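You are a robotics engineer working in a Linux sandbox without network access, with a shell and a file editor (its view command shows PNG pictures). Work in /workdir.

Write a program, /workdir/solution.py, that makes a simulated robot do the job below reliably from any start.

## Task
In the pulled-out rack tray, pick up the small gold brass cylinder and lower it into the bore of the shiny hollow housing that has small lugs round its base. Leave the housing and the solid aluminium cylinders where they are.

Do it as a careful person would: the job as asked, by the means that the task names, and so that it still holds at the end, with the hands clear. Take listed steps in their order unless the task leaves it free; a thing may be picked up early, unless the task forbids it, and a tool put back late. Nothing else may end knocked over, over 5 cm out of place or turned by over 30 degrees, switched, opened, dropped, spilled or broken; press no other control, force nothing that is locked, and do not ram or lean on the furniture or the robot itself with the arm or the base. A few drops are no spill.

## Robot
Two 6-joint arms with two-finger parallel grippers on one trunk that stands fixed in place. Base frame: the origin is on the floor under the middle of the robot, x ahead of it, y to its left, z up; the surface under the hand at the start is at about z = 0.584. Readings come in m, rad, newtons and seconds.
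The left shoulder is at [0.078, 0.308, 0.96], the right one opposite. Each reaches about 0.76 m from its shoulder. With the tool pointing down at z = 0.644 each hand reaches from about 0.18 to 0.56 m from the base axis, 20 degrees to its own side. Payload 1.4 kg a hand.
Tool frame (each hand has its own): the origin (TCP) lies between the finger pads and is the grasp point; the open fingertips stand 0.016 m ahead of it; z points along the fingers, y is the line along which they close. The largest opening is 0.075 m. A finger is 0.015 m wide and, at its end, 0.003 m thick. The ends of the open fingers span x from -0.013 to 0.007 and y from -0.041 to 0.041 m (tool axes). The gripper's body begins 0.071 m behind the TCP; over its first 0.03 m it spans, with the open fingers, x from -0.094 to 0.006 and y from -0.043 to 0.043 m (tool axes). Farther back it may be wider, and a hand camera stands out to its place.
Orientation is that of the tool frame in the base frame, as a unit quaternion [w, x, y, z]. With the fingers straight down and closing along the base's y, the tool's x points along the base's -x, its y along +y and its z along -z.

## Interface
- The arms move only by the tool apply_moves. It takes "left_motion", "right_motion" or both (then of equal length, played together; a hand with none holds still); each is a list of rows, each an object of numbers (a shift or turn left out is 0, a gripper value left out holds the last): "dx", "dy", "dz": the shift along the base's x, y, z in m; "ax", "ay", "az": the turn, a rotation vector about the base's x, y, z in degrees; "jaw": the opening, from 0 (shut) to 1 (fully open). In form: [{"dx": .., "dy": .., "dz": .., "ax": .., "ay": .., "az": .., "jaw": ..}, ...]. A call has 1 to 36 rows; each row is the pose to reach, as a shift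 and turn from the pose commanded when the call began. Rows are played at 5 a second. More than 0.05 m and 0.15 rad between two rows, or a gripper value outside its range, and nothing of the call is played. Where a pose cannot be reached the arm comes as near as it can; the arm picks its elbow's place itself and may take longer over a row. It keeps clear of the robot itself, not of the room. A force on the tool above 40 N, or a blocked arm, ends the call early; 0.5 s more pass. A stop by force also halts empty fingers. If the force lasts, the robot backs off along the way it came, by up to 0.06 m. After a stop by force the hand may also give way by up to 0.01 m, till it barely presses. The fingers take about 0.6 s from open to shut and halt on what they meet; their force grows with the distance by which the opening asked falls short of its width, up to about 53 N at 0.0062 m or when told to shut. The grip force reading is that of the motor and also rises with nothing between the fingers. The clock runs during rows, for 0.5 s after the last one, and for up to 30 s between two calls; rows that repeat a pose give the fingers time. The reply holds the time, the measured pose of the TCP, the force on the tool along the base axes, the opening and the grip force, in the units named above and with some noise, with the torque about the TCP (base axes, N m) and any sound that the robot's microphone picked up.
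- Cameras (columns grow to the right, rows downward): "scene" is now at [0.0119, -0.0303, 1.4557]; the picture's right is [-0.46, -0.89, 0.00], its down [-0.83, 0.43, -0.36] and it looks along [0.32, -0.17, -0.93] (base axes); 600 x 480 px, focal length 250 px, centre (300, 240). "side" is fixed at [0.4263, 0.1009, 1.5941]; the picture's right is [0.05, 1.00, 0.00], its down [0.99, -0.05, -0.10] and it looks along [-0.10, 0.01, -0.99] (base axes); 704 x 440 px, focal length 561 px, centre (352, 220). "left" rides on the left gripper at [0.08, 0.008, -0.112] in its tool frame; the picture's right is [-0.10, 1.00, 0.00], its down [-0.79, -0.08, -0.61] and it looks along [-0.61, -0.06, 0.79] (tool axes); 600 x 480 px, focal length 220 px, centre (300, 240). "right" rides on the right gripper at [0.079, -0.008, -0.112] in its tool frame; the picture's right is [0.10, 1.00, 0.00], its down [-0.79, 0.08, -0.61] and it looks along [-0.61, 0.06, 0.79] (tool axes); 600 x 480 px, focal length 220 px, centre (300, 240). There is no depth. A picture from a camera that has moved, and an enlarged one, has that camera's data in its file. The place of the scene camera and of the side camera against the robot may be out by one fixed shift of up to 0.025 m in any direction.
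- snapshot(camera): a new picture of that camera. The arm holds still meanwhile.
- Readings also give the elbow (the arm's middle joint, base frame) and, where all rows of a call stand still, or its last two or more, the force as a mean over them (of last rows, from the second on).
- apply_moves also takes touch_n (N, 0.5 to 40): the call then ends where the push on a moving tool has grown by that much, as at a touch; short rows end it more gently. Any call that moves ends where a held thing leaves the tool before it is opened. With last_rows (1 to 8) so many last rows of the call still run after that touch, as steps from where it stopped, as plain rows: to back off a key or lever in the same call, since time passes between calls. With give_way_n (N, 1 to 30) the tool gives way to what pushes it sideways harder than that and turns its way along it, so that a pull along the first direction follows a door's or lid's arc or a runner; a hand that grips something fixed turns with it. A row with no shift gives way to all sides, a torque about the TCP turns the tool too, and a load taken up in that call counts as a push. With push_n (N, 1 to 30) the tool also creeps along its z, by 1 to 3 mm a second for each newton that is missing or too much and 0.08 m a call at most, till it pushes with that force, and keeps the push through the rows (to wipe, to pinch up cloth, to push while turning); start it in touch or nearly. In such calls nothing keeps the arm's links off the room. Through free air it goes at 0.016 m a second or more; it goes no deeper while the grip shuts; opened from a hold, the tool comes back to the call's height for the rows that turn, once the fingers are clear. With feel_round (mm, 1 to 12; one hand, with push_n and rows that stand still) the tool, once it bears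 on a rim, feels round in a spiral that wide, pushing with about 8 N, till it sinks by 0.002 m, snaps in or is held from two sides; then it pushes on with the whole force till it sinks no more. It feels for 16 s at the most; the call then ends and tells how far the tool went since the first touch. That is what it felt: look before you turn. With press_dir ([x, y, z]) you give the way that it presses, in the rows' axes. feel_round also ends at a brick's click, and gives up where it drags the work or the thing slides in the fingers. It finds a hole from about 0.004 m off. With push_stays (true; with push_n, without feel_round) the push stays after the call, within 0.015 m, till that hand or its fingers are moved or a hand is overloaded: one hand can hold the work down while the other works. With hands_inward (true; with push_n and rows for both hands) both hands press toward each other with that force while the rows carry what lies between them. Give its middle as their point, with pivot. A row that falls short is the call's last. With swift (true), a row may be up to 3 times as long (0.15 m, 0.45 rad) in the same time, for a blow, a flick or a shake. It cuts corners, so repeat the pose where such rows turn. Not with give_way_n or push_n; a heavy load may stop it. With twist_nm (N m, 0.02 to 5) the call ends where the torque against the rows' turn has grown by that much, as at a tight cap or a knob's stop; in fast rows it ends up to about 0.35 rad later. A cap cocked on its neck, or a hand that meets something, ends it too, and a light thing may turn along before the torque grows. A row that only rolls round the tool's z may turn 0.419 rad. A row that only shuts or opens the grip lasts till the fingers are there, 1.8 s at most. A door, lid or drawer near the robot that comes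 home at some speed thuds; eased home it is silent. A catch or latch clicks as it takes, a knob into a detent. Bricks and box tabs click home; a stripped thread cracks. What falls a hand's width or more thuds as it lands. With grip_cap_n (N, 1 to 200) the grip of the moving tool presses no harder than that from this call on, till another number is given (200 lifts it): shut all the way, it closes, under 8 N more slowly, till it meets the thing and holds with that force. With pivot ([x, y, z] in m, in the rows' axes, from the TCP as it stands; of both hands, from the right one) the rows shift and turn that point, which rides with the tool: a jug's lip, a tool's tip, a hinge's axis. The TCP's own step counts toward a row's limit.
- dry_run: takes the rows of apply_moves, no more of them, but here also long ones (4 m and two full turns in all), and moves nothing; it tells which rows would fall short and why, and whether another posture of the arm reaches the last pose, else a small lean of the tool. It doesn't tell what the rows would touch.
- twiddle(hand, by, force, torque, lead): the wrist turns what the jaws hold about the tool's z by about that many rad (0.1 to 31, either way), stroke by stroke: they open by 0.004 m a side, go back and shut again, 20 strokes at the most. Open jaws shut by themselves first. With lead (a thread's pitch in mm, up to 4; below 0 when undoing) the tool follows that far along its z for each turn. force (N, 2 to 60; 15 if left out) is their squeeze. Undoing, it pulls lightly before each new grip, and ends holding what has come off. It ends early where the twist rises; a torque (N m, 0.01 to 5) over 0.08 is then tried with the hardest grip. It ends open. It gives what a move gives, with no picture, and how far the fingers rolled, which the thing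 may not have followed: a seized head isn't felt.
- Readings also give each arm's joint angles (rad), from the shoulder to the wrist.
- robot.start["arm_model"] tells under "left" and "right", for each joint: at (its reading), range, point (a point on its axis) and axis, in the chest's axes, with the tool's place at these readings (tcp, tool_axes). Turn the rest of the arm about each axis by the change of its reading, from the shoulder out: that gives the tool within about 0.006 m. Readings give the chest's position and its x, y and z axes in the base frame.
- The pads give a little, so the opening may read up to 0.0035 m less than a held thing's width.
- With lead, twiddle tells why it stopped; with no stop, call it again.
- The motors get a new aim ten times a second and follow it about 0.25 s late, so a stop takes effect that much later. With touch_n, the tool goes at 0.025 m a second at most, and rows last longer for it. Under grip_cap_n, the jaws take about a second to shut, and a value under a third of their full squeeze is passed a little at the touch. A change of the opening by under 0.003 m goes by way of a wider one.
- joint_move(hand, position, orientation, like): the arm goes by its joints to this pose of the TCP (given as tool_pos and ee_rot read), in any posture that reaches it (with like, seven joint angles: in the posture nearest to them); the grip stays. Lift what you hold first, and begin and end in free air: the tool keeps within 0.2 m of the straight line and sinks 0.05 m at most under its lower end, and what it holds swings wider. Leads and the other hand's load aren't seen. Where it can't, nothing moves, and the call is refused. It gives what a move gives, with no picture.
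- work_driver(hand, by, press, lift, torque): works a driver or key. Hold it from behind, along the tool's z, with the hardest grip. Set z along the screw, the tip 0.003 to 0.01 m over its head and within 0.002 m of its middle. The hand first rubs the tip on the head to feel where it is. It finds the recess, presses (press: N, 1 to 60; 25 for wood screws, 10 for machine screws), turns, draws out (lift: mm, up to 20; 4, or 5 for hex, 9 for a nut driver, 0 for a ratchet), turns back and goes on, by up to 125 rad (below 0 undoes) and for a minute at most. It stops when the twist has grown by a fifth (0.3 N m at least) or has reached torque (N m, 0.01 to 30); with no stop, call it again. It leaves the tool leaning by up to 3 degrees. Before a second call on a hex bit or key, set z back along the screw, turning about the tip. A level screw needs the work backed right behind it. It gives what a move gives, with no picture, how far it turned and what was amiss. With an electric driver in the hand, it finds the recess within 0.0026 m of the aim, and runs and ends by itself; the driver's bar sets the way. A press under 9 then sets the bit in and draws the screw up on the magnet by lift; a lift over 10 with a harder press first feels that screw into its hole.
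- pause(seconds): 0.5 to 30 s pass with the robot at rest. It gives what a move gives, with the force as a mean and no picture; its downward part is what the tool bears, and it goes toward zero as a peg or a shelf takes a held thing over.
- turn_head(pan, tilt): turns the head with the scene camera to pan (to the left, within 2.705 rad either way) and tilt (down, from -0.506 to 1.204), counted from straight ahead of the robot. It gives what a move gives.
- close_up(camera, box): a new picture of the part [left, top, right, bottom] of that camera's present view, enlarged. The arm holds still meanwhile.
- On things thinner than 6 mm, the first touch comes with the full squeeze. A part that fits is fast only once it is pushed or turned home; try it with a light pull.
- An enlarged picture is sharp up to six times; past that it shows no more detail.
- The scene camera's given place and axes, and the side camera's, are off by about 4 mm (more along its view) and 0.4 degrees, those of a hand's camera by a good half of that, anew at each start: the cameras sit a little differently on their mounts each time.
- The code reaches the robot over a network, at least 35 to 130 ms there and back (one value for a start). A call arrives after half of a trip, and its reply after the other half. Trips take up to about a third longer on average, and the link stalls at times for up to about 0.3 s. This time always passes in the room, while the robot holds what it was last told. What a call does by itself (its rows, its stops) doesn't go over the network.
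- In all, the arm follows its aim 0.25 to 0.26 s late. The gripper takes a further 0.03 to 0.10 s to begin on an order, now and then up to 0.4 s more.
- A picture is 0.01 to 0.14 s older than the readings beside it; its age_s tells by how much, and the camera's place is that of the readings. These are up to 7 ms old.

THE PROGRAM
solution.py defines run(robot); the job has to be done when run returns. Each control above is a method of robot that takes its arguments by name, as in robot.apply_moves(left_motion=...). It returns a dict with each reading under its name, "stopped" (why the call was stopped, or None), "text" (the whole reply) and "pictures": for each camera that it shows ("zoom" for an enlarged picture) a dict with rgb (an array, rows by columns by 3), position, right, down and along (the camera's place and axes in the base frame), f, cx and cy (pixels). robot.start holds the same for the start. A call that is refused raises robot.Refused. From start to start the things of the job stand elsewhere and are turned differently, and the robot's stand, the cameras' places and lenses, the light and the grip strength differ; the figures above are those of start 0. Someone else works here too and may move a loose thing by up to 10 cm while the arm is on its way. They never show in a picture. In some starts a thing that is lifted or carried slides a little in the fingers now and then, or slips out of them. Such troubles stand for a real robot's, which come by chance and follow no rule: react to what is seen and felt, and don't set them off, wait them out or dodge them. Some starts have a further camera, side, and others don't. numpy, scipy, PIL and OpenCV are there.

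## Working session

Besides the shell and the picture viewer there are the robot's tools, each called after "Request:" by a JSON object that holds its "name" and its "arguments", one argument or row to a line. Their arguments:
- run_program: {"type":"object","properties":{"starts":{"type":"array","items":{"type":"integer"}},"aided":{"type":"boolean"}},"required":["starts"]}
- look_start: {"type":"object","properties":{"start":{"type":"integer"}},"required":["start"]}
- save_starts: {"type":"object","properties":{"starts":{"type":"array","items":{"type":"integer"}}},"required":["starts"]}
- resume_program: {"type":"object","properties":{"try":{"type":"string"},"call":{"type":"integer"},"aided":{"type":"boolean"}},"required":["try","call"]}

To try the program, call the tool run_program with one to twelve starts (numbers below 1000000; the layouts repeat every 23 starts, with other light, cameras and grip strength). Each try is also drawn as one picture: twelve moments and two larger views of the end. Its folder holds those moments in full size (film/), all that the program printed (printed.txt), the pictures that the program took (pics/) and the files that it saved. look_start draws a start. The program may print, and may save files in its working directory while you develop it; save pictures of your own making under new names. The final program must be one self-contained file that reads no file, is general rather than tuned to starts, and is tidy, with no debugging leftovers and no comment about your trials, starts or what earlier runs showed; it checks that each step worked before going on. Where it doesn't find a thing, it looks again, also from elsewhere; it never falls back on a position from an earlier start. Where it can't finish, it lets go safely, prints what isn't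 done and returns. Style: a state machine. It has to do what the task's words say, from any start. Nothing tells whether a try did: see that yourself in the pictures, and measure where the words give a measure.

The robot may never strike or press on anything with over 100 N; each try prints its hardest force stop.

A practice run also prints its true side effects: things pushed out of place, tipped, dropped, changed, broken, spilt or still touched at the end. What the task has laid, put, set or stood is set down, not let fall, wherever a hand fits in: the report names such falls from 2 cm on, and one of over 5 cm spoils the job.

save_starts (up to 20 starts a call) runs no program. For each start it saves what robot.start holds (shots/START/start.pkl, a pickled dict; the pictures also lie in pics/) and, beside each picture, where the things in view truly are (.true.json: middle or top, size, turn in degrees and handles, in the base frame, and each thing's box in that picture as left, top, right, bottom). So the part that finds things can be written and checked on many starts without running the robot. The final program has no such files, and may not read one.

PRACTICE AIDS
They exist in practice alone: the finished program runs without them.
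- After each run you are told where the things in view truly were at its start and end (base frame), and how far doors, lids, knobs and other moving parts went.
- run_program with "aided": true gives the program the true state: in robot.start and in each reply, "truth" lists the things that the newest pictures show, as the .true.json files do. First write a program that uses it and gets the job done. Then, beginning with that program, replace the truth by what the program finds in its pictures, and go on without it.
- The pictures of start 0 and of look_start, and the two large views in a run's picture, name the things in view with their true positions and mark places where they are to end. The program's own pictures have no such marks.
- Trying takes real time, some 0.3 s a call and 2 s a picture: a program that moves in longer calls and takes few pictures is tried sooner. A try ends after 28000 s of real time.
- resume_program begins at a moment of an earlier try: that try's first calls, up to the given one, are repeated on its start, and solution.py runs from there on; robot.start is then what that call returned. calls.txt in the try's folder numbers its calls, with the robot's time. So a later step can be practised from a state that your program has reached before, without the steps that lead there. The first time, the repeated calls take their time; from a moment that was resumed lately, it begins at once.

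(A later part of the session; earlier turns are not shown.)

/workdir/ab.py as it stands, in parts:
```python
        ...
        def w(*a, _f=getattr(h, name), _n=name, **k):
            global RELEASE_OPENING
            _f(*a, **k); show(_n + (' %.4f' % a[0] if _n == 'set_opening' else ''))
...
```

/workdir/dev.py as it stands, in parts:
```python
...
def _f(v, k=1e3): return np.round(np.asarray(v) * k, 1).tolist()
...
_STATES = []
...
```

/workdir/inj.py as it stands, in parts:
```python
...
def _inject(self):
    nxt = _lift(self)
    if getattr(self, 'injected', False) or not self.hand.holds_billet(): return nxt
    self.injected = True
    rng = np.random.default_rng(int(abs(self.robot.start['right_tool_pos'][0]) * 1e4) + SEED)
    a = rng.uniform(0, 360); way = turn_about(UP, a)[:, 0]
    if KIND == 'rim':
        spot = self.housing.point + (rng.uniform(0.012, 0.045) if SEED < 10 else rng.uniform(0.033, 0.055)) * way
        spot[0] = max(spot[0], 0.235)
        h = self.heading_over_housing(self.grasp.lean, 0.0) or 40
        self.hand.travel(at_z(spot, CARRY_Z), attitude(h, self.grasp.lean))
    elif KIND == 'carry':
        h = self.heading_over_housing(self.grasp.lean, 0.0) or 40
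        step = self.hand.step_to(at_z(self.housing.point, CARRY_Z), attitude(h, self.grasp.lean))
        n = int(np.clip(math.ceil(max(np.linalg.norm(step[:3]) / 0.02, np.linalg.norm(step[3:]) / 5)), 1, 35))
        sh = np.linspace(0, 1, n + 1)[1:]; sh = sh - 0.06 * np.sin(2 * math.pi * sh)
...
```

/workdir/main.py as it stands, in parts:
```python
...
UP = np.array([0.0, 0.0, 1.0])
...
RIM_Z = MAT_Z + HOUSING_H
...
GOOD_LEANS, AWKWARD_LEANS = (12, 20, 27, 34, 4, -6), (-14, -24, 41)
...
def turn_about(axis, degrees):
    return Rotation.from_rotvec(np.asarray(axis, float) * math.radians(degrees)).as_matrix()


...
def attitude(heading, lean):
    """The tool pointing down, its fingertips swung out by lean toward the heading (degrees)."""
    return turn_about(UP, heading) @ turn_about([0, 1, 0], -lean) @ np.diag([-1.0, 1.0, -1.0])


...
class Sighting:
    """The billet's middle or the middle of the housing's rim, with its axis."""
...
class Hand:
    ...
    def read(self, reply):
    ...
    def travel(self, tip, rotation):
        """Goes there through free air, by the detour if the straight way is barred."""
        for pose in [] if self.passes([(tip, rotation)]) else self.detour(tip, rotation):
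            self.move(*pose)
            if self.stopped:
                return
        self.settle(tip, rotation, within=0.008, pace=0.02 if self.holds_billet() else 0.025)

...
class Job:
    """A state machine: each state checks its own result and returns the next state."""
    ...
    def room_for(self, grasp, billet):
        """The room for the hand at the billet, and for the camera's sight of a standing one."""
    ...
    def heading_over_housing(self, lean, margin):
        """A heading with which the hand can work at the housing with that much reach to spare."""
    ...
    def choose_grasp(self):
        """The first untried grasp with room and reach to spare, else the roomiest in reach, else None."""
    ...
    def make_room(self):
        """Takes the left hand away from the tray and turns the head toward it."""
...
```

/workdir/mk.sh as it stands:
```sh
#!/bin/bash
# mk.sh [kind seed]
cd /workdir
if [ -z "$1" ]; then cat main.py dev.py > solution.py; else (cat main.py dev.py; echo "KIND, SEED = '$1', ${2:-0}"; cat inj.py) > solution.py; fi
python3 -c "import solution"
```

```bash
cd /workdir; python3 - <<'E'
s=open('inj.py').read()
s=s.replace("""    if KIND == 'rim':
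""","""    if KIND == 'housing':
        for _ in range(100):
            spot = self.housing.point + rng.uniform(0.05, 0.1) * turn_about(UP, rng.uniform(0, 360))[:, 0]
            if spot[0] > 0.24 and -0.36 < spot[1] < -0.03: break
        print('INJECT', _f(spot - self.housing.point)); _STATES.append('MOVED%s' % _f(spot - self.housing.point)[:2])
        self.housing.point = spot
        return nxt
    if KIND == 'rim':
""",1)
open('inj.py','w').write(s)
E
./mk.sh housing 1
```

```text
(no output)
```

Request:
{"name": "run_program", "arguments": {
  "starts": [80,92,93,94,95,96,97,98],
  "aided": true
}}

```text
start 80: the program ran to its end; ended at 59 s after 70 calls; force stops 0; side effects: none; picture: runs/034_start80/film.png
truly, at the start (base frame, m): 40 x 55 mm brass billet middle [0.52, -0.184, 0.611], turned 153.0 degrees; machined housing middle [0.411, -0.256, 0.612], turned 74.0 degrees; plywood offcut middle [0.409, -0.668, 0.977], turned 180.0 degrees; 89 x 160 mm aluminium billet middle [0.504, -0.64, 0.841], turned -160.0 degrees
truly, at the end (base frame, m): 40 x 55 mm brass billet middle [0.412, -0.257, 0.624], turned 145.0 degrees; machined housing middle [0.411, -0.256, 0.612], turned 74.0 degrees; 120 x 57 mm aluminium disc middle [0.7, -0.194, 0.612], turned -175.0 degrees
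truly, parts that move: upper middle rack drawer slides from 0 (shut) to 527 (open) mm: 527 at the start, 527 to 527 on the way, 527 at the end
make_room survey plan approach grip lift MOVED[-68.3, -69.9] carry align carry align insert release verify withdraw

Done: the brass cylinder stands in the housing's bore.

start 92: the program ran to its end; ended at 53 s after 82 calls; force stops 0; side effects: none; picture: runs/034_start92/film.png
truly, at the start (base frame, m): 40 x 55 mm brass billet middle [0.553, -0.042, 0.611], turned 65.0 degrees; machined housing middle [0.376, -0.139, 0.612], turned 155.0 degrees; plywood offcut middle [0.409, -0.618, 0.977], turned 180.0 degrees; 89 x 160 mm aluminium billet middle [0.504, -0.59, 0.841], turned -160.0 degrees
truly, at the end (base frame, m): 40 x 55 mm brass billet middle [0.378, -0.139, 0.624], turned 67.0 degrees; machined housing middle [0.376, -0.139, 0.612], turned 155.0 degrees; plywood offcut middle [0.409, -0.618, 0.977], turned 180.0 degrees
truly, parts that move: upper middle rack drawer slides from 0 (shut) to 527 (open) mm: 527 at the start, 527 to 527 on the way, 527 at the end
make_room survey plan approach grip lift MOVED[60.8, -35.1] carry align carry align insert release verify withdraw

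Done: the brass cylinder stands in the housing's bore.

start 93: the program ran to its end; ended at 65 s after 163 calls; force stops 0; side effects: none; picture: runs/034_start93/film.png
truly, at the start (base frame, m): 40 x 55 mm brass billet middle [0.427, -0.151, 0.611], turned -98.0 degrees; machined housing middle [0.232, -0.109, 0.612], turned 75.0 degrees; plywood offcut middle [0.409, -0.618, 0.977], turned 180.0 degrees; 89 x 160 mm aluminium billet middle [0.504, -0.59, 0.841], turned -160.0 degrees
truly, at the end (base frame, m): 40 x 55 mm brass billet middle [0.228, -0.114, 0.623], turned -54.0 degrees; machined housing middle [0.232, -0.109, 0.612], turned 76.0 degrees; 120 x 57 mm aluminium disc middle [0.643, -0.054, 0.612], turned -175.0 degrees; plywood offcut middle [0.409, -0.618, 0.977], turned 180.0 degrees; 89 x 160 mm aluminium billet middle [0.504, -0.59, 0.841], turned -160.0 degrees
truly, parts that move: upper middle rack drawer slides from 0 (shut) to 527 (open) mm: 527 at the start, 527 to 527 on the way, 527 at the end
make_room survey inspect plan approach grip lift MOVED[56.8, 40.2] carry align carry align insert release verify withdraw

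Done: the brass cylinder stands in the housing's bore.

start 94: the program ran to its end; ended at 51 s after 59 calls; force stops 0; side effects: none; picture: runs/034_start94/film.png
truly, at the start (base frame, m): 40 x 55 mm brass billet middle [0.435, -0.014, 0.611], turned 61.0 degrees; machined housing middle [0.311, -0.079, 0.612], turned -40.0 degrees; plywood offcut middle [0.409, -0.618, 0.977], turned 180.0 degrees; 89 x 160 mm aluminium billet middle [0.504, -0.59, 0.841], turned -160.0 degrees; 120 x 57 mm aluminium disc middle [0.585, -0.054, 0.612], turned -175.0 degrees; 114 x 57 mm aluminium disc middle [0.685, -0.323, 0.612], turned -23.0 degrees; upper middle rack drawer middle [0.7, -0.256, 0.576], slid to 0.527 (shut 0.0, open 0.527)
truly, at the end (base frame, m): 40 x 55 mm brass billet middle [0.31, -0.078, 0.624], turned 64.0 degrees; machined housing middle [0.311, -0.079, 0.612], turned -40.0 degrees; 120 x 57 mm aluminium disc middle [0.585, -0.054, 0.612], turned -175.0 degrees; plywood offcut middle [0.409, -0.618, 0.977], turned 180.0 degrees
truly, parts that move: upper middle rack drawer slides from 0 (shut) to 527 (open) mm: 527 at the start, 527 to 527 on the way, 527 at the end
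make_room survey plan approach grip lift MOVED[-4.8, -75.5] carry align carry align insert release verify withdraw

Done: the brass cylinder stands in the housing's bore.

start 95: the program ran to its end; ended at 60 s after 77 calls; force stops 0; side effects: none; picture: runs/034_start95/film.png
truly, at the start (base frame, m): 40 x 55 mm brass billet middle [0.479, -0.009, 0.611], turned 152.0 degrees; machined housing middle [0.287, -0.122, 0.612], turned 42.0 degrees; plywood offcut middle [0.459, -0.618, 0.977], turned 180.0 degrees; 120 x 57 mm aluminium disc middle [0.597, -0.054, 0.612], turned -175.0 degrees; 89 x 160 mm aluminium billet middle [0.554, -0.59, 0.841], turned -160.0 degrees
truly, at the end (base frame, m): 40 x 55 mm brass billet middle [0.282, -0.126, 0.623], turned 156.0 degrees; machined housing middle [0.287, -0.122, 0.612], turned 42.0 degrees; 120 x 57 mm aluminium disc middle [0.597, -0.054, 0.612], turned -175.0 degrees; plywood offcut middle [0.459, -0.618, 0.977], turned 180.0 degrees; 89 x 160 mm aluminium billet middle [0.554, -0.59, 0.841], turned -160.0 degrees
truly, parts that move: upper middle rack drawer slides from 0 (shut) to 527 (open) mm: 527 at the start, 527 to 527 on the way, 527 at the end
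make_room survey plan approach grip lift MOVED[46.1, -33.3] carry align carry align insert release verify withdraw

Done: the brass cylinder stands in the housing's bore.

start 96: the program ran to its end; ended at 66 s after 89 calls; force stops 0; side effects: none; picture: runs/034_start96/film.png
truly, at the start (base frame, m): 40 x 55 mm brass billet middle [0.586, -0.281, 0.611], turned 78.0 degrees; machined housing middle [0.339, -0.178, 0.612], turned 150.0 degrees; 89 x 160 mm aluminium billet middle [0.504, -0.59, 0.841], turned -160.0 degrees; plywood offcut middle [0.409, -0.618, 0.977], turned -180.0 degrees
truly, at the end (base frame, m): 40 x 55 mm brass billet middle [0.34, -0.177, 0.624], turned 98.0 degrees; machined housing middle [0.339, -0.178, 0.612], turned 150.0 degrees; plywood offcut middle [0.409, -0.618, 0.977], turned -180.0 degrees; 120 x 57 mm aluminium disc middle [0.7, -0.128, 0.612], turned -175.0 degrees; 89 x 160 mm aluminium billet middle [0.504, -0.59, 0.841], turned -160.0 degrees
truly, parts that move: upper middle rack drawer slides from 0 (shut) to 527 (open) mm: 527 at the start, 527 to 527 on the way, 527 at the end; upper middle drawer runner slides from 0 (shut) to 266 (open) mm: 263.5 at the start, 263.5 to 263.5 on the way, 263.5 at the end
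make_room survey plan approach grip lift MOVED[-13.4, -58.7] carry align carry align insert release verify withdraw

Done: the brass cylinder stands in the housing's bore.

start 97: the program ran to its end; ended at 61 s after 75 calls; force stops 0; side effects: none; picture: runs/034_start97/film.png
truly, at the start (base frame, m): 40 x 55 mm brass billet middle [0.445, -0.122, 0.611], turned -131.0 degrees; machined housing middle [0.293, -0.189, 0.612], turned -167.0 degrees; plywood offcut middle [0.409, -0.618, 0.977], turned -180.0 degrees; 89 x 160 mm aluminium billet middle [0.504, -0.59, 0.841], turned -160.0 degrees
truly, at the end (base frame, m): 40 x 55 mm brass billet middle [0.291, -0.192, 0.624], turned -111.0 degrees; machined housing middle [0.292, -0.19, 0.612], turned -167.0 degrees; 120 x 57 mm aluminium disc middle [0.7, -0.102, 0.612], turned -175.0 degrees; plywood offcut middle [0.409, -0.618, 0.977], turned -180.0 degrees; 89 x 160 mm aluminium billet middle [0.504, -0.59, 0.841], turned -160.0 degrees
truly, parts that move: upper middle rack drawer slides from 0 (shut) to 527 (open) mm: 527 at the start, 527 to 527 on the way, 527 at the end
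make_room survey plan approach grip lift MOVED[40.3, -85.0] carry align carry align insert release verify withdraw

Done: the brass cylinder stands in the housing's bore.

start 98: the program ran to its end; ended at 96 s after 282 calls; force stops 0; side effects: none; picture: runs/034_start98/film.png
truly, at the start (base frame, m): 40 x 55 mm brass billet middle [0.553, -0.051, 0.611], turned 87.0 degrees; machined housing middle [0.435, -0.083, 0.612], turned -44.0 degrees; plywood offcut middle [0.409, -0.618, 0.977], turned 180.0 degrees; 89 x 160 mm aluminium billet middle [0.504, -0.59, 0.841], turned -160.0 degrees
truly, at the end (base frame, m): 40 x 55 mm brass billet middle [0.435, -0.083, 0.624], turned 90.0 degrees; machined housing middle [0.435, -0.083, 0.612], turned -44.0 degrees; 120 x 57 mm aluminium disc middle [0.7, -0.145, 0.612], turned -175.0 degrees; plywood offcut middle [0.409, -0.618, 0.977], turned 180.0 degrees
truly, parts that move: upper middle rack drawer slides from 0 (shut) to 527 (open) mm: 527 at the start, 527 to 527 on the way, 527 at the end
make_room survey plan approach plan approach grip lift MOVED[75.4, 37.2] carry align carry align insert release verify withdraw

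Done: the brass cylinder stands in the housing's bore.
```

```bash
cd /workdir; cat > rel.py <<'E'
import sys,re
for d in sys.argv[1:]:
    L=open(d+'/log.txt').read().split('\n')
    for i,l in enumerate(L):
        if l.startswith('release'):
            g=[x for x in L[:i] if x.startswith('approach')][-1]
            lean=re.search(r'lean=(-?\d+)',g).group(1)
            fr=[x for x in L[:i] if 'foot-rim' in x][-1].strip()
            try:
                t0=[x for x in L[:i] if 'truth' in x][-1]; t1=[x for x in L[i:] if 'truth' in x][0]
                a=eval(t0.split('truth')[1]); b=eval(t1.split('truth')[1])
                mv=[round((b[1][0][k]-a[1][0][k])*1e3) for k in (0,1)], round(b[1][2]-a[1][2])
            except Exception: mv=None
            print(d[5:],lean,[re.search(r' w(\S+)',x).group(1) for x in L[i+1:i+5] if ' w0' in x],mv,fr)
E
python3 rel.py runs/034_*; ./mk.sh rim 10
```

```text
034_start80 12 ['0.0433', '0.0433', '0.0751', '0.0751'] ([0, 0], 0) foot-rim [1.6, -0.2, -44.9] angle 0.4 held [5.8, -1.9, 34.1] [-25.0, 0.8, -96.8]
034_start92 20 ['0.0434', '0.0434', '0.0745', '0.0745'] ([0, 0], 0) foot-rim [1.7, -0.1, -44.5] angle 0.8 held [4.9, -1.2, 30.3] [-42.7, 0.1, -90.4]
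034_start93 -6 ['0.0437', '0.0437', '0.0744', '0.0744'] ([0, 0], 1) foot-rim [-2.8, -4.9, -45.7] angle 1.7 held [-4.7, -0.7, 31.4] [6.3, 1.4, -99.8]
034_start94 12 ['0.0438', '0.0438', '0.0748', '0.0748'] ([0, 0], 0) foot-rim [0.6, 3.9, -46.5] angle 2.2 held [-0.3, 2.2, 30.8] [-26.7, -2.9, -96.3]
034_start95 12 ['0.0435', '0.0435', '0.0748', '0.0748'] ([0, 0], 0) foot-rim [-3.3, -4.4, -42.2] angle 1.3 held [-4.5, 0.7, 29.2] [-14.0, 2.4, -99.0]
034_start96 20 ['0.0435', '0.0435', '0.0746', '0.0746'] ([0, 0], 0) foot-rim [1.3, 1.1, -43.9] angle 1.1 held [2.7, -2.0, 28.3] [-34.6, -0.4, -93.8]
034_start97 12 ['0.0436', '0.0436', '0.0748', '0.0748'] ([-1, -1], 0) foot-rim [-1.0, -2.3, -44.6] angle 1.2 held [4.8, 2.4, 30.3] [-28.0, -0.2, -96.0]
034_start98 41 ['0.0428', '0.0436', '0.0746', '0.0746'] ([0, 0], 0) foot-rim [0.5, -0.4, -43.7] angle 1.3 held [6.3, -0.5, 25.9] [-65.2, -0.1, -75.8]
```

Request:
{"name": "run_program", "arguments": {
  "starts": [4,99,100,101,103,115],
  "aided": true
}}

```text
start 4: the program ran to its end; ended at 234 s after 221 calls; force stops 0; side effects: none; picture: runs/035_start4/film.png
truly, at the start (base frame, m): 40 x 55 mm brass billet middle [0.586, -0.281, 0.611], turned 78.0 degrees; machined housing middle [0.339, -0.178, 0.612], turned 150.0 degrees; plywood offcut middle [0.409, -0.618, 0.977], turned -180.0 degrees; 89 x 160 mm aluminium billet middle [0.504, -0.59, 0.841], turned -160.0 degrees
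truly, at the end (base frame, m): 40 x 55 mm brass billet middle [0.348, -0.245, 0.624], turned -87.0 degrees; machined housing middle [0.348, -0.246, 0.612], turned 149.0 degrees; plywood offcut middle [0.409, -0.618, 0.977], turned -180.0 degrees; 120 x 57 mm aluminium disc middle [0.7, -0.128, 0.612], turned -175.0 degrees; 89 x 160 mm aluminium billet middle [0.504, -0.59, 0.841], turned -160.0 degrees
truly, parts that move: upper middle rack drawer slides from 0 (shut) to 527 (open) mm: 527 at the start, 526.8 to 527 on the way, 526.8 at the end; upper middle drawer runner slides from 0 (shut) to 266 (open) mm: 263.5 at the start, 263.4 to 263.5 on the way, 263.4 at the end
make_room survey plan approach grip lift DROP survey plan approach plan approach grip lift put_down survey plan approach grip lift put_down survey plan approach grip lift carry align insert release verify withdraw

Done: the brass cylinder stands in the housing's bore.

start 99: the program ran to its end; ended at 204 s after 237 calls; force stops 0; side effects: none; picture: runs/035_start99/film.png
truly, at the start (base frame, m): 40 x 55 mm brass billet middle [0.575, -0.122, 0.611], turned 90.0 degrees; machined housing middle [0.421, -0.078, 0.612], turned -163.0 degrees; 89 x 160 mm aluminium billet middle [0.554, -0.59, 0.841], turned -160.0 degrees; plywood offcut middle [0.459, -0.618, 0.977], turned 180.0 degrees
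truly, at the end (base frame, m): 40 x 55 mm brass billet middle [0.417, -0.08, 0.623], turned 92.0 degrees; machined housing middle [0.421, -0.078, 0.612], turned -163.0 degrees; plywood offcut middle [0.459, -0.618, 0.977], turned 180.0 degrees
truly, parts that move: upper middle rack drawer slides from 0 (shut) to 527 (open) mm: 527 at the start, 527 to 527 on the way, 527 at the end; upper middle drawer runner slides from 0 (shut) to 266 (open) mm: 263.5 at the start, 263.5 to 263.5 on the way, 263.5 at the end
make_room survey plan approach grip lift survey plan approach grip lift DROP survey plan approach grip lift put_down survey plan approach grip lift put_down survey plan approach grip lift carry align insert release verify withdraw
#44 stopped in row 9 (right hand): the held thing left the tool; the commanded pose is now the measured one
Done: the brass cylinder stands in the housing's bore.

start 100: the program ran to its end; ended at 126 s after 149 calls; force stops 0; side effects: none; picture: runs/035_start100/film.png
truly, at the start (base frame, m): 40 x 55 mm brass billet middle [0.509, -0.248, 0.611], turned -151.0 degrees; machined housing middle [0.317, -0.096, 0.612], turned 18.0 degrees; 89 x 160 mm aluminium billet middle [0.504, -0.59, 0.841], turned -160.0 degrees; plywood offcut middle [0.409, -0.618, 0.977], turned 180.0 degrees
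truly, at the end (base frame, m): 40 x 55 mm brass billet middle [0.316, -0.095, 0.624], turned -125.0 degrees; machined housing middle [0.316, -0.096, 0.612], turned 17.0 degrees; 120 x 57 mm aluminium disc middle [0.7, -0.187, 0.612], turned -175.0 degrees; plywood offcut middle [0.409, -0.618, 0.977], turned 180.0 degrees; 89 x 160 mm aluminium billet middle [0.504, -0.59, 0.841], turned -160.0 degrees
truly, parts that move: upper middle rack drawer slides from 0 (shut) to 527 (open) mm: 527 at the start, 527 to 527 on the way, 527 at the end; upper middle drawer runner slides from 0 (shut) to 266 (open) mm: 263.5 at the start, 263.5 to 263.5 on the way, 263.5 at the end
make_room survey plan approach grip lift DROP survey plan approach grip lift carry put_down survey plan approach grip lift carry align insert release verify withdraw

Done: the brass cylinder stands in the housing's bore.

start 101: the program ran to its end; ended at 144 s after 124 calls; force stops 0; side effects: none; picture: runs/035_start101/film.png
truly, at the start (base frame, m): 40 x 55 mm brass billet middle [0.537, -0.092, 0.611], turned -63.0 degrees; machined housing middle [0.417, -0.107, 0.612], turned 9.0 degrees; plywood offcut middle [0.409, -0.618, 0.977], turned 180.0 degrees; 89 x 160 mm aluminium billet middle [0.504, -0.59, 0.841], turned -160.0 degrees
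truly, at the end (base frame, m): 40 x 55 mm brass billet middle [0.416, -0.106, 0.624], turned 66.0 degrees; machined housing middle [0.417, -0.107, 0.612], turned 9.0 degrees; plywood offcut middle [0.409, -0.618, 0.977], turned 180.0 degrees; 89 x 160 mm aluminium billet middle [0.504, -0.59, 0.841], turned -160.0 degrees
truly, parts that move: upper middle rack drawer slides from 0 (shut) to 527 (open) mm: 527 at the start, 526.9 to 527 on the way, 526.9 at the end; upper middle drawer runner slides from 0 (shut) to 266 (open) mm: 263.5 at the start, 263.5 to 263.5 on the way, 263.5 at the end
make_room survey plan approach grip lift DROP survey plan approach grip lift put_down survey plan approach grip lift carry align insert release verify withdraw

Done: the brass cylinder stands in the housing's bore.

start 103: the program ran to its end; ended at 181 s after 211 calls; force stops 0; side effects: none; picture: runs/035_start103/film.png
truly, at the start (base frame, m): 40 x 55 mm brass billet middle [0.52, -0.184, 0.611], turned 153.0 degrees; machined housing middle [0.411, -0.256, 0.612], turned 75.0 degrees; plywood offcut middle [0.409, -0.668, 0.977], turned -180.0 degrees; 89 x 160 mm aluminium billet middle [0.504, -0.64, 0.841], turned -160.0 degrees
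truly, at the end (base frame, m): 40 x 55 mm brass billet middle [0.412, -0.257, 0.624], turned -32.0 degrees; machined housing middle [0.412, -0.256, 0.612], turned 75.0 degrees; 120 x 57 mm aluminium disc middle [0.7, -0.194, 0.612], turned -175.0 degrees
truly, parts that move: upper middle rack drawer slides from 0 (shut) to 527 (open) mm: 527 at the start, 527 to 527 on the way, 527 at the end
make_room survey plan approach grip lift DROP survey plan approach grip lift put_down survey plan approach grip lift put_down survey plan approach grip lift carry align insert release verify withdraw

Done: the brass cylinder stands in the housing's bore.

start 115: the program ran to its end; ended at 169 s after 215 calls; force stops 0; side effects: none; picture: runs/035_start115/film.png
truly, at the start (base frame, m): 40 x 55 mm brass billet middle [0.553, -0.042, 0.611], turned 65.0 degrees; machined housing middle [0.376, -0.139, 0.612], turned 155.0 degrees; 89 x 160 mm aluminium billet middle [0.504, -0.59, 0.841], turned -160.0 degrees; plywood offcut middle [0.409, -0.618, 0.977], turned 180.0 degrees
truly, at the end (base frame, m): 40 x 55 mm brass billet middle [0.377, -0.138, 0.624], turned 51.0 degrees; machined housing middle [0.375, -0.137, 0.612], turned 155.0 degrees; plywood offcut middle [0.409, -0.618, 0.977], turned 180.0 degrees
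truly, parts that move: upper middle rack drawer slides from 0 (shut) to 527 (open) mm: 527 at the start, 526.9 to 527 on the way, 526.9 at the end; upper middle drawer runner slides from 0 (shut) to 266 (open) mm: 263.5 at the start, 263.5 to 263.5 on the way, 263.5 at the end
make_room survey plan approach plan approach grip lift DROP survey plan approach grip lift carry put_down survey plan approach plan approach grip lift carry align insert release verify withdraw

Done: the brass cylinder stands in the housing's bore.
```

```bash
cd /workdir; grep -n -E "^[a-zI]|truth|find_housing" runs/035_start4/log.txt | cut -c1-150 | head -70
```

```text
1:make_room (call 0) 
2:survey (call 2) 
4:    truth [([0.586, -0.281, 0.611], 0, 78.0), ([0.339, -0.178, 0.612], 0, 150.0)]
5:    find_housing right p[331.2, -178.9, 636.8] ax[-0.3, -0.0, 57.3] sup 0.75
7:plan (call 7) 
10:approach (call 12) Grasp(heading=3.708434180832151, lean=12, by_ends=False)
11:    truth [([0.586, -0.281, 0.611], 0, 78.0), ([0.339, -0.178, 0.612], 0, 150.0)]
15:    truth [([0.586, -0.281, 0.611], 0, 78.0), ([0.339, -0.178, 0.612], 0, 150.0)]
19:    truth [([0.586, -0.281, 0.611], 0, 78.0), ([0.339, -0.178, 0.612], 0, 150.0)]
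21:grip (call 22) 
23:lift (call 23) 
27:    truth [([0.586, -0.282, 0.692], 0, 77.0), ([0.339, -0.178, 0.612], 0, 150.0)]
31:INJECT [292.2, -197.8, 640.0]
33:survey (call 32) 
36:    truth [([0.238, -0.21, 0.604], 90, 101.0), ([0.341, -0.177, 0.612], 0, 150.0)]
37:    find_housing right p[347.7, -180.0, 638.3] ax[-0.2, -0.3, 57.3] sup 0.76
40:    truth [([0.238, -0.21, 0.604], 90, 101.0), ([0.341, -0.177, 0.612], 0, 150.0)]
41:    find_housing right p[339.3, -174.1, 638.1] ax[0.6, -1.2, 57.3] sup 0.76
43:plan (call 44) 
46:approach (call 58) Grasp(heading=14.016858954491997, lean=-14, by_ends=False)
47:    truth [([0.238, -0.21, 0.604], 90, 101.0), ([0.346, -0.229, 0.612], 0, 149.0)]
48:    find_housing right None
52:    truth [([0.238, -0.21, 0.604], 90, 101.0), ([0.348, -0.245, 0.612], 0, 149.0)]
53:    find_housing right None
57:    truth [([0.238, -0.21, 0.604], 90, 101.0), ([0.348, -0.245, 0.612], 0, 149.0)]
58:    find_housing right None
60:plan (call 74) 
67:approach (call 93) Grasp(heading=-75.89832582238489, lean=0, by_ends=True)
68:    truth [([0.238, -0.21, 0.604], 90, 101.0), ([0.348, -0.245, 0.612], 0, 149.0)]
69:    find_housing right p[344.8, -237.7, 637.4] ax[-0.3, -0.1, 57.3] sup 0.54
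72:    truth [([0.238, -0.21, 0.604], 90, 101.0), ([0.348, -0.245, 0.612], 0, 149.0)]
73:    find_housing right None
76:    truth [([0.238, -0.21, 0.604], 90, 101.0), ([0.348, -0.245, 0.612], 0, 149.0)]
77:    find_housing right None
79:grip (call 106) 
81:lift (call 107) 
84:    truth [([0.234, -0.212, 0.718], 90, 101.0), ([0.348, -0.245, 0.612], 0, 149.0)]
87:put_down (call 111) 
95:survey (call 121) 
100:    truth [([0.455, -0.192, 0.604], 90, -169.0), ([0.348, -0.245, 0.612], 0, 149.0)]
101:    find_housing right p[357.4, -245.9, 638.7] ax[-0.3, -0.2, 57.3] sup 0.74
103:plan (call 130) 
107:approach (call 135) Grasp(heading=-75.25710490030676, lean=-33, by_ends=False)
108:    truth [([0.455, -0.192, 0.604], 90, -169.0), ([0.348, -0.245, 0.612], 0, 149.0)]
111:    truth [([0.455, -0.192, 0.604], 90, -169.0), ([0.348, -0.245, 0.612], 0, 149.0)]
112:    find_housing right p[344.7, -250.4, 632.7] ax[-1.6, -0.5, 57.3] sup 0.68
115:    truth [([0.455, -0.192, 0.604], 90, -169.0), ([0.348, -0.245, 0.612], 0, 149.0)]
116:    find_housing right p[343.2, -250.5, 632.8] ax[-1.5, -0.9, 57.3] sup 0.64
118:grip (call 145) 
120:lift (call 146) 
124:    truth [([0.453, -0.194, 0.718], 89, -168.0), ([0.348, -0.245, 0.612], 0, 149.0)]
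127:put_down (call 151) 
134:survey (call 159) 
138:    truth [([0.438, -0.128, 0.611], 0, -72.0), ([0.348, -0.245, 0.612], 0, 149.0)]
139:    find_housing right p[357.8, -247.5, 637.4] ax[-0.2, -0.3, 57.3] sup 0.75
141:plan (call 167) 
144:approach (call 172) Grasp(heading=24.652109842599796, lean=12, by_ends=False)
145:    truth [([0.438, -0.128, 0.611], 0, -72.0), ([0.348, -0.245, 0.612], 0, 149.0)]
149:    truth [([0.438, -0.128, 0.611], 0, -72.0), ([0.348, -0.245, 0.612], 0, 149.0)]
152:    truth [([0.438, -0.128, 0.611], 0, -72.0), ([0.348, -0.245, 0.612], 0, 149.0)]
155:    truth [([0.438, -0.128, 0.611], 0, -72.0), ([0.348, -0.245, 0.612], 0, 149.0)]
157:grip (call 184) 
159:lift (call 185) 
162:    truth [([0.441, -0.127, 0.693], 0, -72.0), ([0.348, -0.245, 0.612], 0, 149.0)]
165:carry (call 189) 
167:align (call 192) 
168:    truth [([0.349, -0.25, 0.693], 1, -87.0), ([0.348, -0.245, 0.612], 0, 149.0)]
169:    find_housing right p[352.8, -247.1, 639.2] ax[-1.0, 0.2, 57.3] sup 0.70
174:    truth [([0.348, -0.247, 0.681], 0, -87.0), ([0.348, -0.245, 0.612], 0, 149.0)]
175:    find_housing right p[352.3, -244.9, 638.4] ax[-0.9, 0.3, 57.3] sup 0.70
```

```bash
cd /workdir; sed -n 43,80p runs/035_start4/log.txt | cut -c1-220; ls runs/035_start4/pics | head -60 | tr '\n' ' '
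```

```text
plan (call 44) 
  #56 t56.6 d[0.0, 0.0, 0.0] a[0.0, 0.0, 0.0]  -> [363.6, -199.2, 913.9] w0.0635 F[-0.3, 1.2, 0.1] 
  #58 t59.5 d[-116.9, -10.4, -201.9] a[1.8, -5.3, -10.5]  -> [253.2, -209.6, 714.1] w0.0635 F[-0.1, -0.4, 1.2] 
approach (call 58) Grasp(heading=14.016858954491997, lean=-14, by_ends=False)
    truth [([0.238, -0.21, 0.604], 90, 101.0), ([0.346, -0.229, 0.612], 0, 149.0)]
    find_housing right None
    find_billet right p[237.0, -208.0, 600.6] ax[55.5, 14.3, 0.1] sup 1.00
  #63 t66.7 d[-6.6, 4.1, -63.5] a[0.5, 0.2, -0.1]  -> [243.1, -207.6, 649.3] w0.0635 F[-0.8, -0.4, 2.4] 
  #64 t67.7 d[3.5, 2.1, 1.3] a[0.4, -0.7, 0.0]  -> [245.7, -205.7, 648.6] w0.0635 F[0.6, 0.9, -2.6] 
    truth [([0.238, -0.21, 0.604], 90, 101.0), ([0.348, -0.245, 0.612], 0, 149.0)]
    find_housing right None
    find_billet right p[237.8, -208.4, 599.9] ax[-55.5, -14.2, 0.8] sup 0.83
  #69 t76.9 d[1.6, -0.3, -41.8] a[-0.2, -0.1, 0.2] T -> [247.6, -205.7, 620.9] w0.0632 F[-2.1, 0.0, 11.8] 
  #70 t78.0 d[-0.3, -0.3, -14.1] a[0.6, -1.0, 0.4] T -> [247.4, -206.8, 619.0] w0.0635 F[-2.6, 1.8, 22.8] 
    truth [([0.238, -0.21, 0.604], 90, 101.0), ([0.348, -0.245, 0.612], 0, 149.0)]
    find_housing right None
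    find_billet right p[238.7, -209.3, 598.4] ax[-55.6, -14.0, 0.3] sup 0.81
plan (call 74) 
  #75 t86.1 d[0.0, 0.0, 102.9] a[0.0, 0.0, 0.0]  -> [246.2, -205.5, 693.1] w0.0636 F[1.5, 1.3, -2.8] 
  #88 t88.7 d[0.0, 0.0, 0.0] a[0.0, 0.0, 0.0]  -> [246.0, -205.6, 693.5] w0.0744 F[1.7, 1.0, -3.3] 
  #90 t90.4 d[85.6, 0.0, 0.0] a[0.0, 0.0, 0.0]  -> [332.7, -202.1, 698.6] w0.0744 F[-2.3, -0.1, 1.3] 
  #91 t91.6 d[-2.9, -5.6, 4.3] a[0.8, -5.7, 4.2]  -> [327.5, -209.7, 697.5] w0.0744 F[3.5, 2.0, -4.5] 
  #92 t96.2 d[2.1, 2.3, 14.5] a[-4.3, -7.3, -94.2]  -> [329.6, -207.0, 712.9] w0.0744 F[4.1, 2.1, -4.0] 
  #93 t97.8 d[-91.3, -0.4, -0.9] a[0.3, -0.8, -1.0]  -> [242.0, -208.4, 713.3] w0.0744 F[1.4, 0.2, -0.7] 
approach (call 93) Grasp(heading=-75.89832582238489, lean=0, by_ends=True)
    truth [([0.238, -0.21, 0.604], 90, 101.0), ([0.348, -0.245, 0.612], 0, 149.0)]
    find_housing right p[344.8, -237.7, 637.4] ax[-0.3, -0.1, 57.3] sup 0.54
    find_billet right p[232.7, -209.3, 601.4] ax[-55.5, -14.3, 0.2] sup 1.00
  #97 t101.5 d[-10.3, 0.8, -61.8] a[0.3, 0.2, 0.8]  -> [231.0, -208.4, 654.1] w0.0744 F[0.1, -1.0, 3.3] 
    truth [([0.238, -0.21, 0.604], 90, 101.0), ([0.348, -0.245, 0.612], 0, 149.0)]
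    find_housing right None
    find_billet right p[231.8, -209.1, 601.7] ax[55.4, 14.5, 0.3] sup 1.00
  #102 t106.4 d[0.3, 1.3, -45.4] a[0.3, -0.0, 0.5] T -> [230.9, -207.4, 607.9] w0.0744 F[-0.7, 1.3, 3.2] 
    truth [([0.238, -0.21, 0.604], 90, 101.0), ([0.348, -0.245, 0.612], 0, 149.0)]
    find_housing right None
    find_billet right p[229.6, -210.5, 602.4] ax[55.5, 14.3, 0.0] sup 0.98
grip (call 106) 
  #107 t113.8 d[0.0, 0.0, 0.0] a[0.0, 0.0, 0.0]  -> [230.2, -207.6, 607.7] w0.0549 F[1.3, 1.7, 2.6] 
000_left.json 000_left.png 000_right.json 000_right.png 000_scene.json 000_scene.png 000_side.json 000_side.png 005_right.json 005_right.png 006_zoom.json 006_zoom.png 007_zoom.json 007_zoom.png 015_right.json 015_right.png 016_zoom.json 016_zoom.png 020_right.json 020_right.png 021_zoom.json 021_zoom.png 024_right.json 024_right.png 025_zoom.json 025_zoom.png 031_right.json 031_right.png 033_zoom.json 033_zoom.png 042_right.json 042_right.png 043_zoom.json 043_zoom.png 045_zoom.json 045_zoom.png 049_right.json 049_right.png 050_zoom.json 050_zoom.png 051_zoom.json 051_zoom.png 069_right.json 069_right.png 070_zoom.json 070_zoom.png 071_zoom.json 071_zoom.png 072_zoom.json 072_zoom.png 076_right.json 076_right.png 077_zoom.json 077_zoom.png 078_zoom.json 078_zoom.png 079_zoom.json 079_zoom.png 083_right.json 083_right.png 
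```

```bash
cd /workdir; ./mk.sh
```

```text
(no output)
```

Request:
{"name": "run_program", "arguments": {
  "starts": [116,117,118,119,120,121,122,123,124,125,126,138],
  "aided": true
}}

```text
start 116: the program ran to its end; ended at 116 s after 393 calls; force stops 0; side effects: none; picture: runs/036_start116/film.png
truly, at the start (base frame, m): 40 x 55 mm brass billet middle [0.427, -0.151, 0.611], turned -98.0 degrees; machined housing middle [0.232, -0.109, 0.612], turned 75.0 degrees; plywood offcut middle [0.409, -0.618, 0.977], turned -180.0 degrees; 89 x 160 mm aluminium billet middle [0.504, -0.59, 0.841], turned -160.0 degrees
truly, at the end (base frame, m): 40 x 55 mm brass billet middle [0.234, -0.11, 0.623], turned -23.0 degrees; machined housing middle [0.232, -0.109, 0.612], turned 75.0 degrees; 120 x 57 mm aluminium disc middle [0.643, -0.054, 0.612], turned -175.0 degrees; plywood offcut middle [0.409, -0.618, 0.977], turned -180.0 degrees; 89 x 160 mm aluminium billet middle [0.504, -0.59, 0.841], turned -160.0 degrees
truly, parts that move: upper middle rack drawer slides from 0 (shut) to 527 (open) mm: 527 at the start, 527 to 527 on the way, 527 at the end; upper middle drawer runner slides from 0 (shut) to 266 (open) mm: 263.5 at the start, 263.5 to 263.5 on the way, 263.5 at the end
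make_room survey inspect plan approach plan approach grip lift survey inspect plan approach grip lift carry align insert release verify withdraw
#214 stopped in row 6 (right hand): the held thing left the tool; the commanded pose is now the measured one
Done: the brass cylinder stands in the housing's bore.

start 117: the program ran to its end; ended at 47 s after 58 calls; force stops 0; side effects: none; picture: runs/036_start117/film.png
truly, at the start (base frame, m): 40 x 55 mm brass billet middle [0.435, -0.014, 0.611], turned 61.0 degrees; machined housing middle [0.311, -0.079, 0.612], turned -40.0 degrees; 120 x 57 mm aluminium disc middle [0.585, -0.054, 0.612], turned -175.0 degrees; plywood offcut middle [0.409, -0.618, 0.977], turned 180.0 degrees; 89 x 160 mm aluminium billet middle [0.504, -0.59, 0.841], turned -160.0 degrees
truly, at the end (base frame, m): 40 x 55 mm brass billet middle [0.311, -0.08, 0.624], turned 63.0 degrees; machined housing middle [0.311, -0.079, 0.612], turned -40.0 degrees; 120 x 57 mm aluminium disc middle [0.585, -0.054, 0.612], turned -175.0 degrees; plywood offcut middle [0.409, -0.618, 0.977], turned 180.0 degrees
truly, parts that move: upper middle rack drawer slides from 0 (shut) to 527 (open) mm: 527 at the start, 527 to 527 on the way, 527 at the end
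make_room survey plan approach grip lift carry align insert release verify withdraw

Done: the brass cylinder stands in the housing's bore.

start 118: the program ran to its end; ended at 60 s after 93 calls; force stops 0; side effects: none; picture: runs/036_start118/film.png
truly, at the start (base frame, m): 40 x 55 mm brass billet middle [0.479, -0.009, 0.611], turned 152.0 degrees; machined housing middle [0.287, -0.122, 0.612], turned 42.0 degrees; plywood offcut middle [0.459, -0.618, 0.977], turned 180.0 degrees; 89 x 160 mm aluminium billet middle [0.554, -0.59, 0.841], turned -160.0 degrees
truly, at the end (base frame, m): 40 x 55 mm brass billet middle [0.289, -0.12, 0.623], turned 163.0 degrees; machined housing middle [0.287, -0.123, 0.612], turned 43.0 degrees; 120 x 57 mm aluminium disc middle [0.597, -0.054, 0.612], turned -175.0 degrees; plywood offcut middle [0.459, -0.618, 0.977], turned 180.0 degrees; 89 x 160 mm aluminium billet middle [0.554, -0.59, 0.841], turned -160.0 degrees
truly, parts that move: upper middle rack drawer slides from 0 (shut) to 527 (open) mm: 527 at the start, 527 to 527 on the way, 527 at the end
make_room survey plan approach plan approach grip lift carry align insert release verify withdraw

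Done: the brass cylinder stands in the housing's bore.

start 119: the program ran to its end; ended at 60 s after 103 calls; force stops 0; side effects: none; picture: runs/036_start119/film.png
truly, at the start (base frame, m): 40 x 55 mm brass billet middle [0.586, -0.281, 0.611], turned 78.0 degrees; machined housing middle [0.339, -0.178, 0.612], turned 150.0 degrees; plywood offcut middle [0.409, -0.618, 0.977], turned -180.0 degrees; 89 x 160 mm aluminium billet middle [0.504, -0.59, 0.841], turned -160.0 degrees
truly, at the end (base frame, m): 40 x 55 mm brass billet middle [0.342, -0.179, 0.623], turned 101.0 degrees; machined housing middle [0.339, -0.178, 0.612], turned 150.0 degrees; plywood offcut middle [0.409, -0.618, 0.977], turned -180.0 degrees; 120 x 57 mm aluminium disc middle [0.7, -0.128, 0.612], turned -175.0 degrees; 89 x 160 mm aluminium billet middle [0.504, -0.59, 0.841], turned -160.0 degrees
truly, parts that move: upper middle rack drawer slides from 0 (shut) to 527 (open) mm: 527 at the start, 527 to 527 on the way, 527 at the end; upper middle drawer runner slides from 0 (shut) to 266 (open) mm: 263.5 at the start, 263.5 to 263.5 on the way, 263.5 at the end
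make_room survey plan approach plan approach grip lift carry align insert release verify withdraw

Done: the brass cylinder stands in the housing's bore.

start 120: the program ran to its end; ended at 53 s after 73 calls; force stops 0; side effects: none; picture: runs/036_start120/film.png
truly, at the start (base frame, m): 40 x 55 mm brass billet middle [0.445, -0.122, 0.611], turned -131.0 degrees; machined housing middle [0.293, -0.189, 0.612], turned -167.0 degrees; 89 x 160 mm aluminium billet middle [0.504, -0.59, 0.841], turned -160.0 degrees; plywood offcut middle [0.409, -0.618, 0.977], turned -180.0 degrees
truly, at the end (base frame, m): 40 x 55 mm brass billet middle [0.289, -0.192, 0.623], turned -109.0 degrees; machined housing middle [0.293, -0.189, 0.612], turned -167.0 degrees; 120 x 57 mm aluminium disc middle [0.7, -0.102, 0.612], turned -175.0 degrees; plywood offcut middle [0.409, -0.618, 0.977], turned -180.0 degrees
truly, parts that move: upper middle rack drawer slides from 0 (shut) to 527 (open) mm: 527 at the start, 527 to 527 on the way, 527 at the end
make_room survey plan approach grip lift carry align insert release verify withdraw

Done: the brass cylinder stands in the housing's bore.

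start 121: the program ran to its end; ended at 60 s after 84 calls; force stops 0; side effects: none; picture: runs/036_start121/film.png
truly, at the start (base frame, m): 40 x 55 mm brass billet middle [0.553, -0.051, 0.611], turned 87.0 degrees; machined housing middle [0.435, -0.083, 0.612], turned -44.0 degrees; 89 x 160 mm aluminium billet middle [0.504, -0.59, 0.841], turned -160.0 degrees; plywood offcut middle [0.409, -0.618, 0.977], turned 180.0 degrees; upper middle rack drawer middle [0.7, -0.256, 0.576], slid to 0.527 (shut 0.0, open 0.527); 120 x 57 mm aluminium disc middle [0.7, -0.145, 0.612], turned -175.0 degrees
truly, at the end (base frame, m): 40 x 55 mm brass billet middle [0.44, -0.079, 0.623], turned 89.0 degrees; machined housing middle [0.435, -0.083, 0.612], turned -44.0 degrees; 120 x 57 mm aluminium disc middle [0.7, -0.145, 0.612], turned -175.0 degrees; plywood offcut middle [0.409, -0.618, 0.977], turned 180.0 degrees
truly, parts that move: upper middle rack drawer slides from 0 (shut) to 527 (open) mm: 527 at the start, 527 to 527 on the way, 527 at the end
make_room survey plan approach grip lift carry align insert release verify withdraw

Done: the brass cylinder stands in the housing's bore.

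start 122: the program ran to its end; ended at 54 s after 74 calls; force stops 0; side effects: none; picture: runs/036_start122/film.png
truly, at the start (base frame, m): 40 x 55 mm brass billet middle [0.575, -0.122, 0.611], turned 90.0 degrees; machined housing middle [0.421, -0.078, 0.612], turned -163.0 degrees; plywood offcut middle [0.459, -0.618, 0.977], turned -180.0 degrees; 89 x 160 mm aluminium billet middle [0.554, -0.59, 0.841], turned -160.0 degrees
truly, at the end (base frame, m): 40 x 55 mm brass billet middle [0.425, -0.075, 0.623], turned 102.0 degrees; machined housing middle [0.421, -0.078, 0.612], turned -164.0 degrees; plywood offcut middle [0.459, -0.618, 0.977], turned -180.0 degrees
truly, parts that move: upper middle rack drawer slides from 0 (shut) to 527 (open) mm: 527 at the start, 527 to 527 on the way, 527 at the end
make_room survey plan approach grip lift carry align insert release verify withdraw

Done: the brass cylinder stands in the housing's bore.

start 123: the program ran to its end; ended at 48 s after 57 calls; force stops 0; side effects: none; picture: runs/036_start123/film.png
truly, at the start (base frame, m): 40 x 55 mm brass billet middle [0.509, -0.248, 0.611], turned -151.0 degrees; machined housing middle [0.317, -0.096, 0.612], turned 18.0 degrees; plywood offcut middle [0.409, -0.618, 0.977], turned 180.0 degrees; 89 x 160 mm aluminium billet middle [0.504, -0.59, 0.841], turned -160.0 degrees
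truly, at the end (base frame, m): 40 x 55 mm brass billet middle [0.315, -0.098, 0.623], turned -121.0 degrees; machined housing middle [0.317, -0.096, 0.612], turned 18.0 degrees; 120 x 57 mm aluminium disc middle [0.7, -0.187, 0.612], turned -175.0 degrees; plywood offcut middle [0.409, -0.618, 0.977], turned 180.0 degrees; 89 x 160 mm aluminium billet middle [0.504, -0.59, 0.841], turned -160.0 degrees
truly, parts that move: upper middle rack drawer slides from 0 (shut) to 527 (open) mm: 527 at the start, 527 to 527 on the way, 527 at the end; upper middle drawer runner slides from 0 (shut) to 266 (open) mm: 263.5 at the start, 263.5 to 263.5 on the way, 263.5 at the end
make_room survey plan approach grip lift carry align insert release verify withdraw

Done: the brass cylinder stands in the housing's bore.

start 124: the program ran to its end; ended at 51 s after 60 calls; force stops 0; side effects: none; picture: runs/036_start124/film.png
truly, at the start (base frame, m): 40 x 55 mm brass billet middle [0.537, -0.092, 0.611], turned -63.0 degrees; machined housing middle [0.417, -0.107, 0.612], turned 9.0 degrees; plywood offcut middle [0.409, -0.618, 0.977], turned 180.0 degrees; 89 x 160 mm aluminium billet middle [0.504, -0.59, 0.841], turned -160.0 degrees
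truly, at the end (base frame, m): 40 x 55 mm brass billet middle [0.415, -0.107, 0.624], turned -58.0 degrees; machined housing middle [0.417, -0.107, 0.612], turned 9.0 degrees; plywood offcut middle [0.409, -0.618, 0.977], turned 180.0 degrees; 89 x 160 mm aluminium billet middle [0.504, -0.59, 0.841], turned -160.0 degrees
truly, parts that move: upper middle rack drawer slides from 0 (shut) to 527 (open) mm: 527 at the start, 527 to 527 on the way, 527 at the end
make_room survey plan approach grip lift carry align insert release verify withdraw

Done: the brass cylinder stands in the housing's bore.

start 125: the program ran to its end; ended at 56 s after 67 calls; force stops 0; side effects: none; picture: runs/036_start125/film.png
truly, at the start (base frame, m): 40 x 55 mm brass billet middle [0.478, -0.181, 0.611], turned -58.0 degrees; machined housing middle [0.292, -0.079, 0.612], turned 75.0 degrees; plywood offcut middle [0.459, -0.618, 0.977], turned 180.0 degrees; 89 x 160 mm aluminium billet middle [0.554, -0.59, 0.841], turned -160.0 degrees; 120 x 57 mm aluminium disc middle [0.67, -0.054, 0.612], turned -175.0 degrees
truly, at the end (base frame, m): 40 x 55 mm brass billet middle [0.292, -0.079, 0.624], turned -35.0 degrees; machined housing middle [0.292, -0.079, 0.612], turned 75.0 degrees; 120 x 57 mm aluminium disc middle [0.67, -0.054, 0.612], turned -175.0 degrees; plywood offcut middle [0.459, -0.618, 0.977], turned 180.0 degrees
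truly, parts that move: upper middle rack drawer slides from 0 (shut) to 527 (open) mm: 527 at the start, 527 to 527 on the way, 527 at the end
make_room survey plan approach plan approach grip lift carry align insert release verify withdraw

Done: the brass cylinder stands in the housing's bore.

start 126: the program ran to its end; ended at 58 s after 69 calls; force stops 0; side effects: none; picture: runs/036_start126/film.png
truly, at the start (base frame, m): 40 x 55 mm brass billet middle [0.52, -0.184, 0.611], turned 153.0 degrees; machined housing middle [0.411, -0.256, 0.612], turned 74.0 degrees; plywood offcut middle [0.409, -0.668, 0.977], turned 180.0 degrees; 89 x 160 mm aluminium billet middle [0.504, -0.64, 0.841], turned -160.0 degrees
truly, at the end (base frame, m): 40 x 55 mm brass billet middle [0.409, -0.257, 0.624], turned 147.0 degrees; machined housing middle [0.411, -0.256, 0.612], turned 75.0 degrees; 120 x 57 mm aluminium disc middle [0.7, -0.194, 0.612], turned -175.0 degrees
truly, parts that move: upper middle rack drawer slides from 0 (shut) to 527 (open) mm: 527 at the start, 527 to 527 on the way, 527 at the end
make_room survey plan approach plan approach grip lift carry align insert release verify withdraw

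Done: the brass cylinder stands in the housing's bore.

start 138: the program ran to its end; ended at 58 s after 87 calls; force stops 0; side effects: none; picture: runs/036_start138/film.png
truly, at the start (base frame, m): 40 x 55 mm brass billet middle [0.553, -0.042, 0.611], turned 65.0 degrees; machined housing middle [0.376, -0.139, 0.612], turned 155.0 degrees; plywood offcut middle [0.409, -0.618, 0.977], turned 180.0 degrees; 89 x 160 mm aluminium billet middle [0.504, -0.59, 0.841], turned -160.0 degrees
truly, at the end (base frame, m): 40 x 55 mm brass billet middle [0.378, -0.138, 0.624], turned 66.0 degrees; machined housing middle [0.376, -0.139, 0.612], turned 155.0 degrees; plywood offcut middle [0.409, -0.618, 0.977], turned 180.0 degrees; 89 x 160 mm aluminium billet middle [0.504, -0.59, 0.841], turned -160.0 degrees
truly, parts that move: upper middle rack drawer slides from 0 (shut) to 527 (open) mm: 527 at the start, 527 to 527 on the way, 527 at the end
make_room survey plan approach grip lift carry align insert release verify withdraw

Done: the brass cylinder stands in the housing's bore.
```

```bash
cd /workdir; cat > reachmap.py <<'E'

def run(robot):
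    j = Job(robot); j.make_room()
    j.hand.travel(np.array([0.40, -0.17, 0.8]), attitude(10, 0))
    print('housing: first lean@margin(mm)/heading')
    for x in (0.22, 0.24, 0.28, 0.5):
        row = []
        for y in (-0.42, -0.35, -0.28, -0.2, -0.12, -0.04):
            j.housing = Sighting(np.array([x, y, RIM_Z]), UP); got = 'none'
            for margin, lean in chain(product((0.007, 0.0), (12, 27, 4, -6)), product((0.0,), AWKWARD_LEANS)):
                h = j.heading_over_housing(lean, margin)
                if h is not None: got = '%d@%d/%d' % (lean, margin * 1e3, h); break
            row.append(got)
        print(x, row)
    print('billet: heading/lean/room')
    j.housing = Sighting(np.array([0.36, -0.15, RIM_Z]), UP)
    for x in (0.25, 0.55, 0.62, 0.68):
        row = []
        for y in (-0.45, -0.37, -0.2, -0.01):
            j.billet = Sighting(np.array([x, y, 0.611]), UP)
            g = j.choose_grasp()
            row.append(g and '%d/%d/%d' % (g.heading, g.lean, 1e3 * j.room_for(g, j.billet)))
        print(x, row)
E
cat main.py reachmap.py > solution.py
```

```text
(no output)
```

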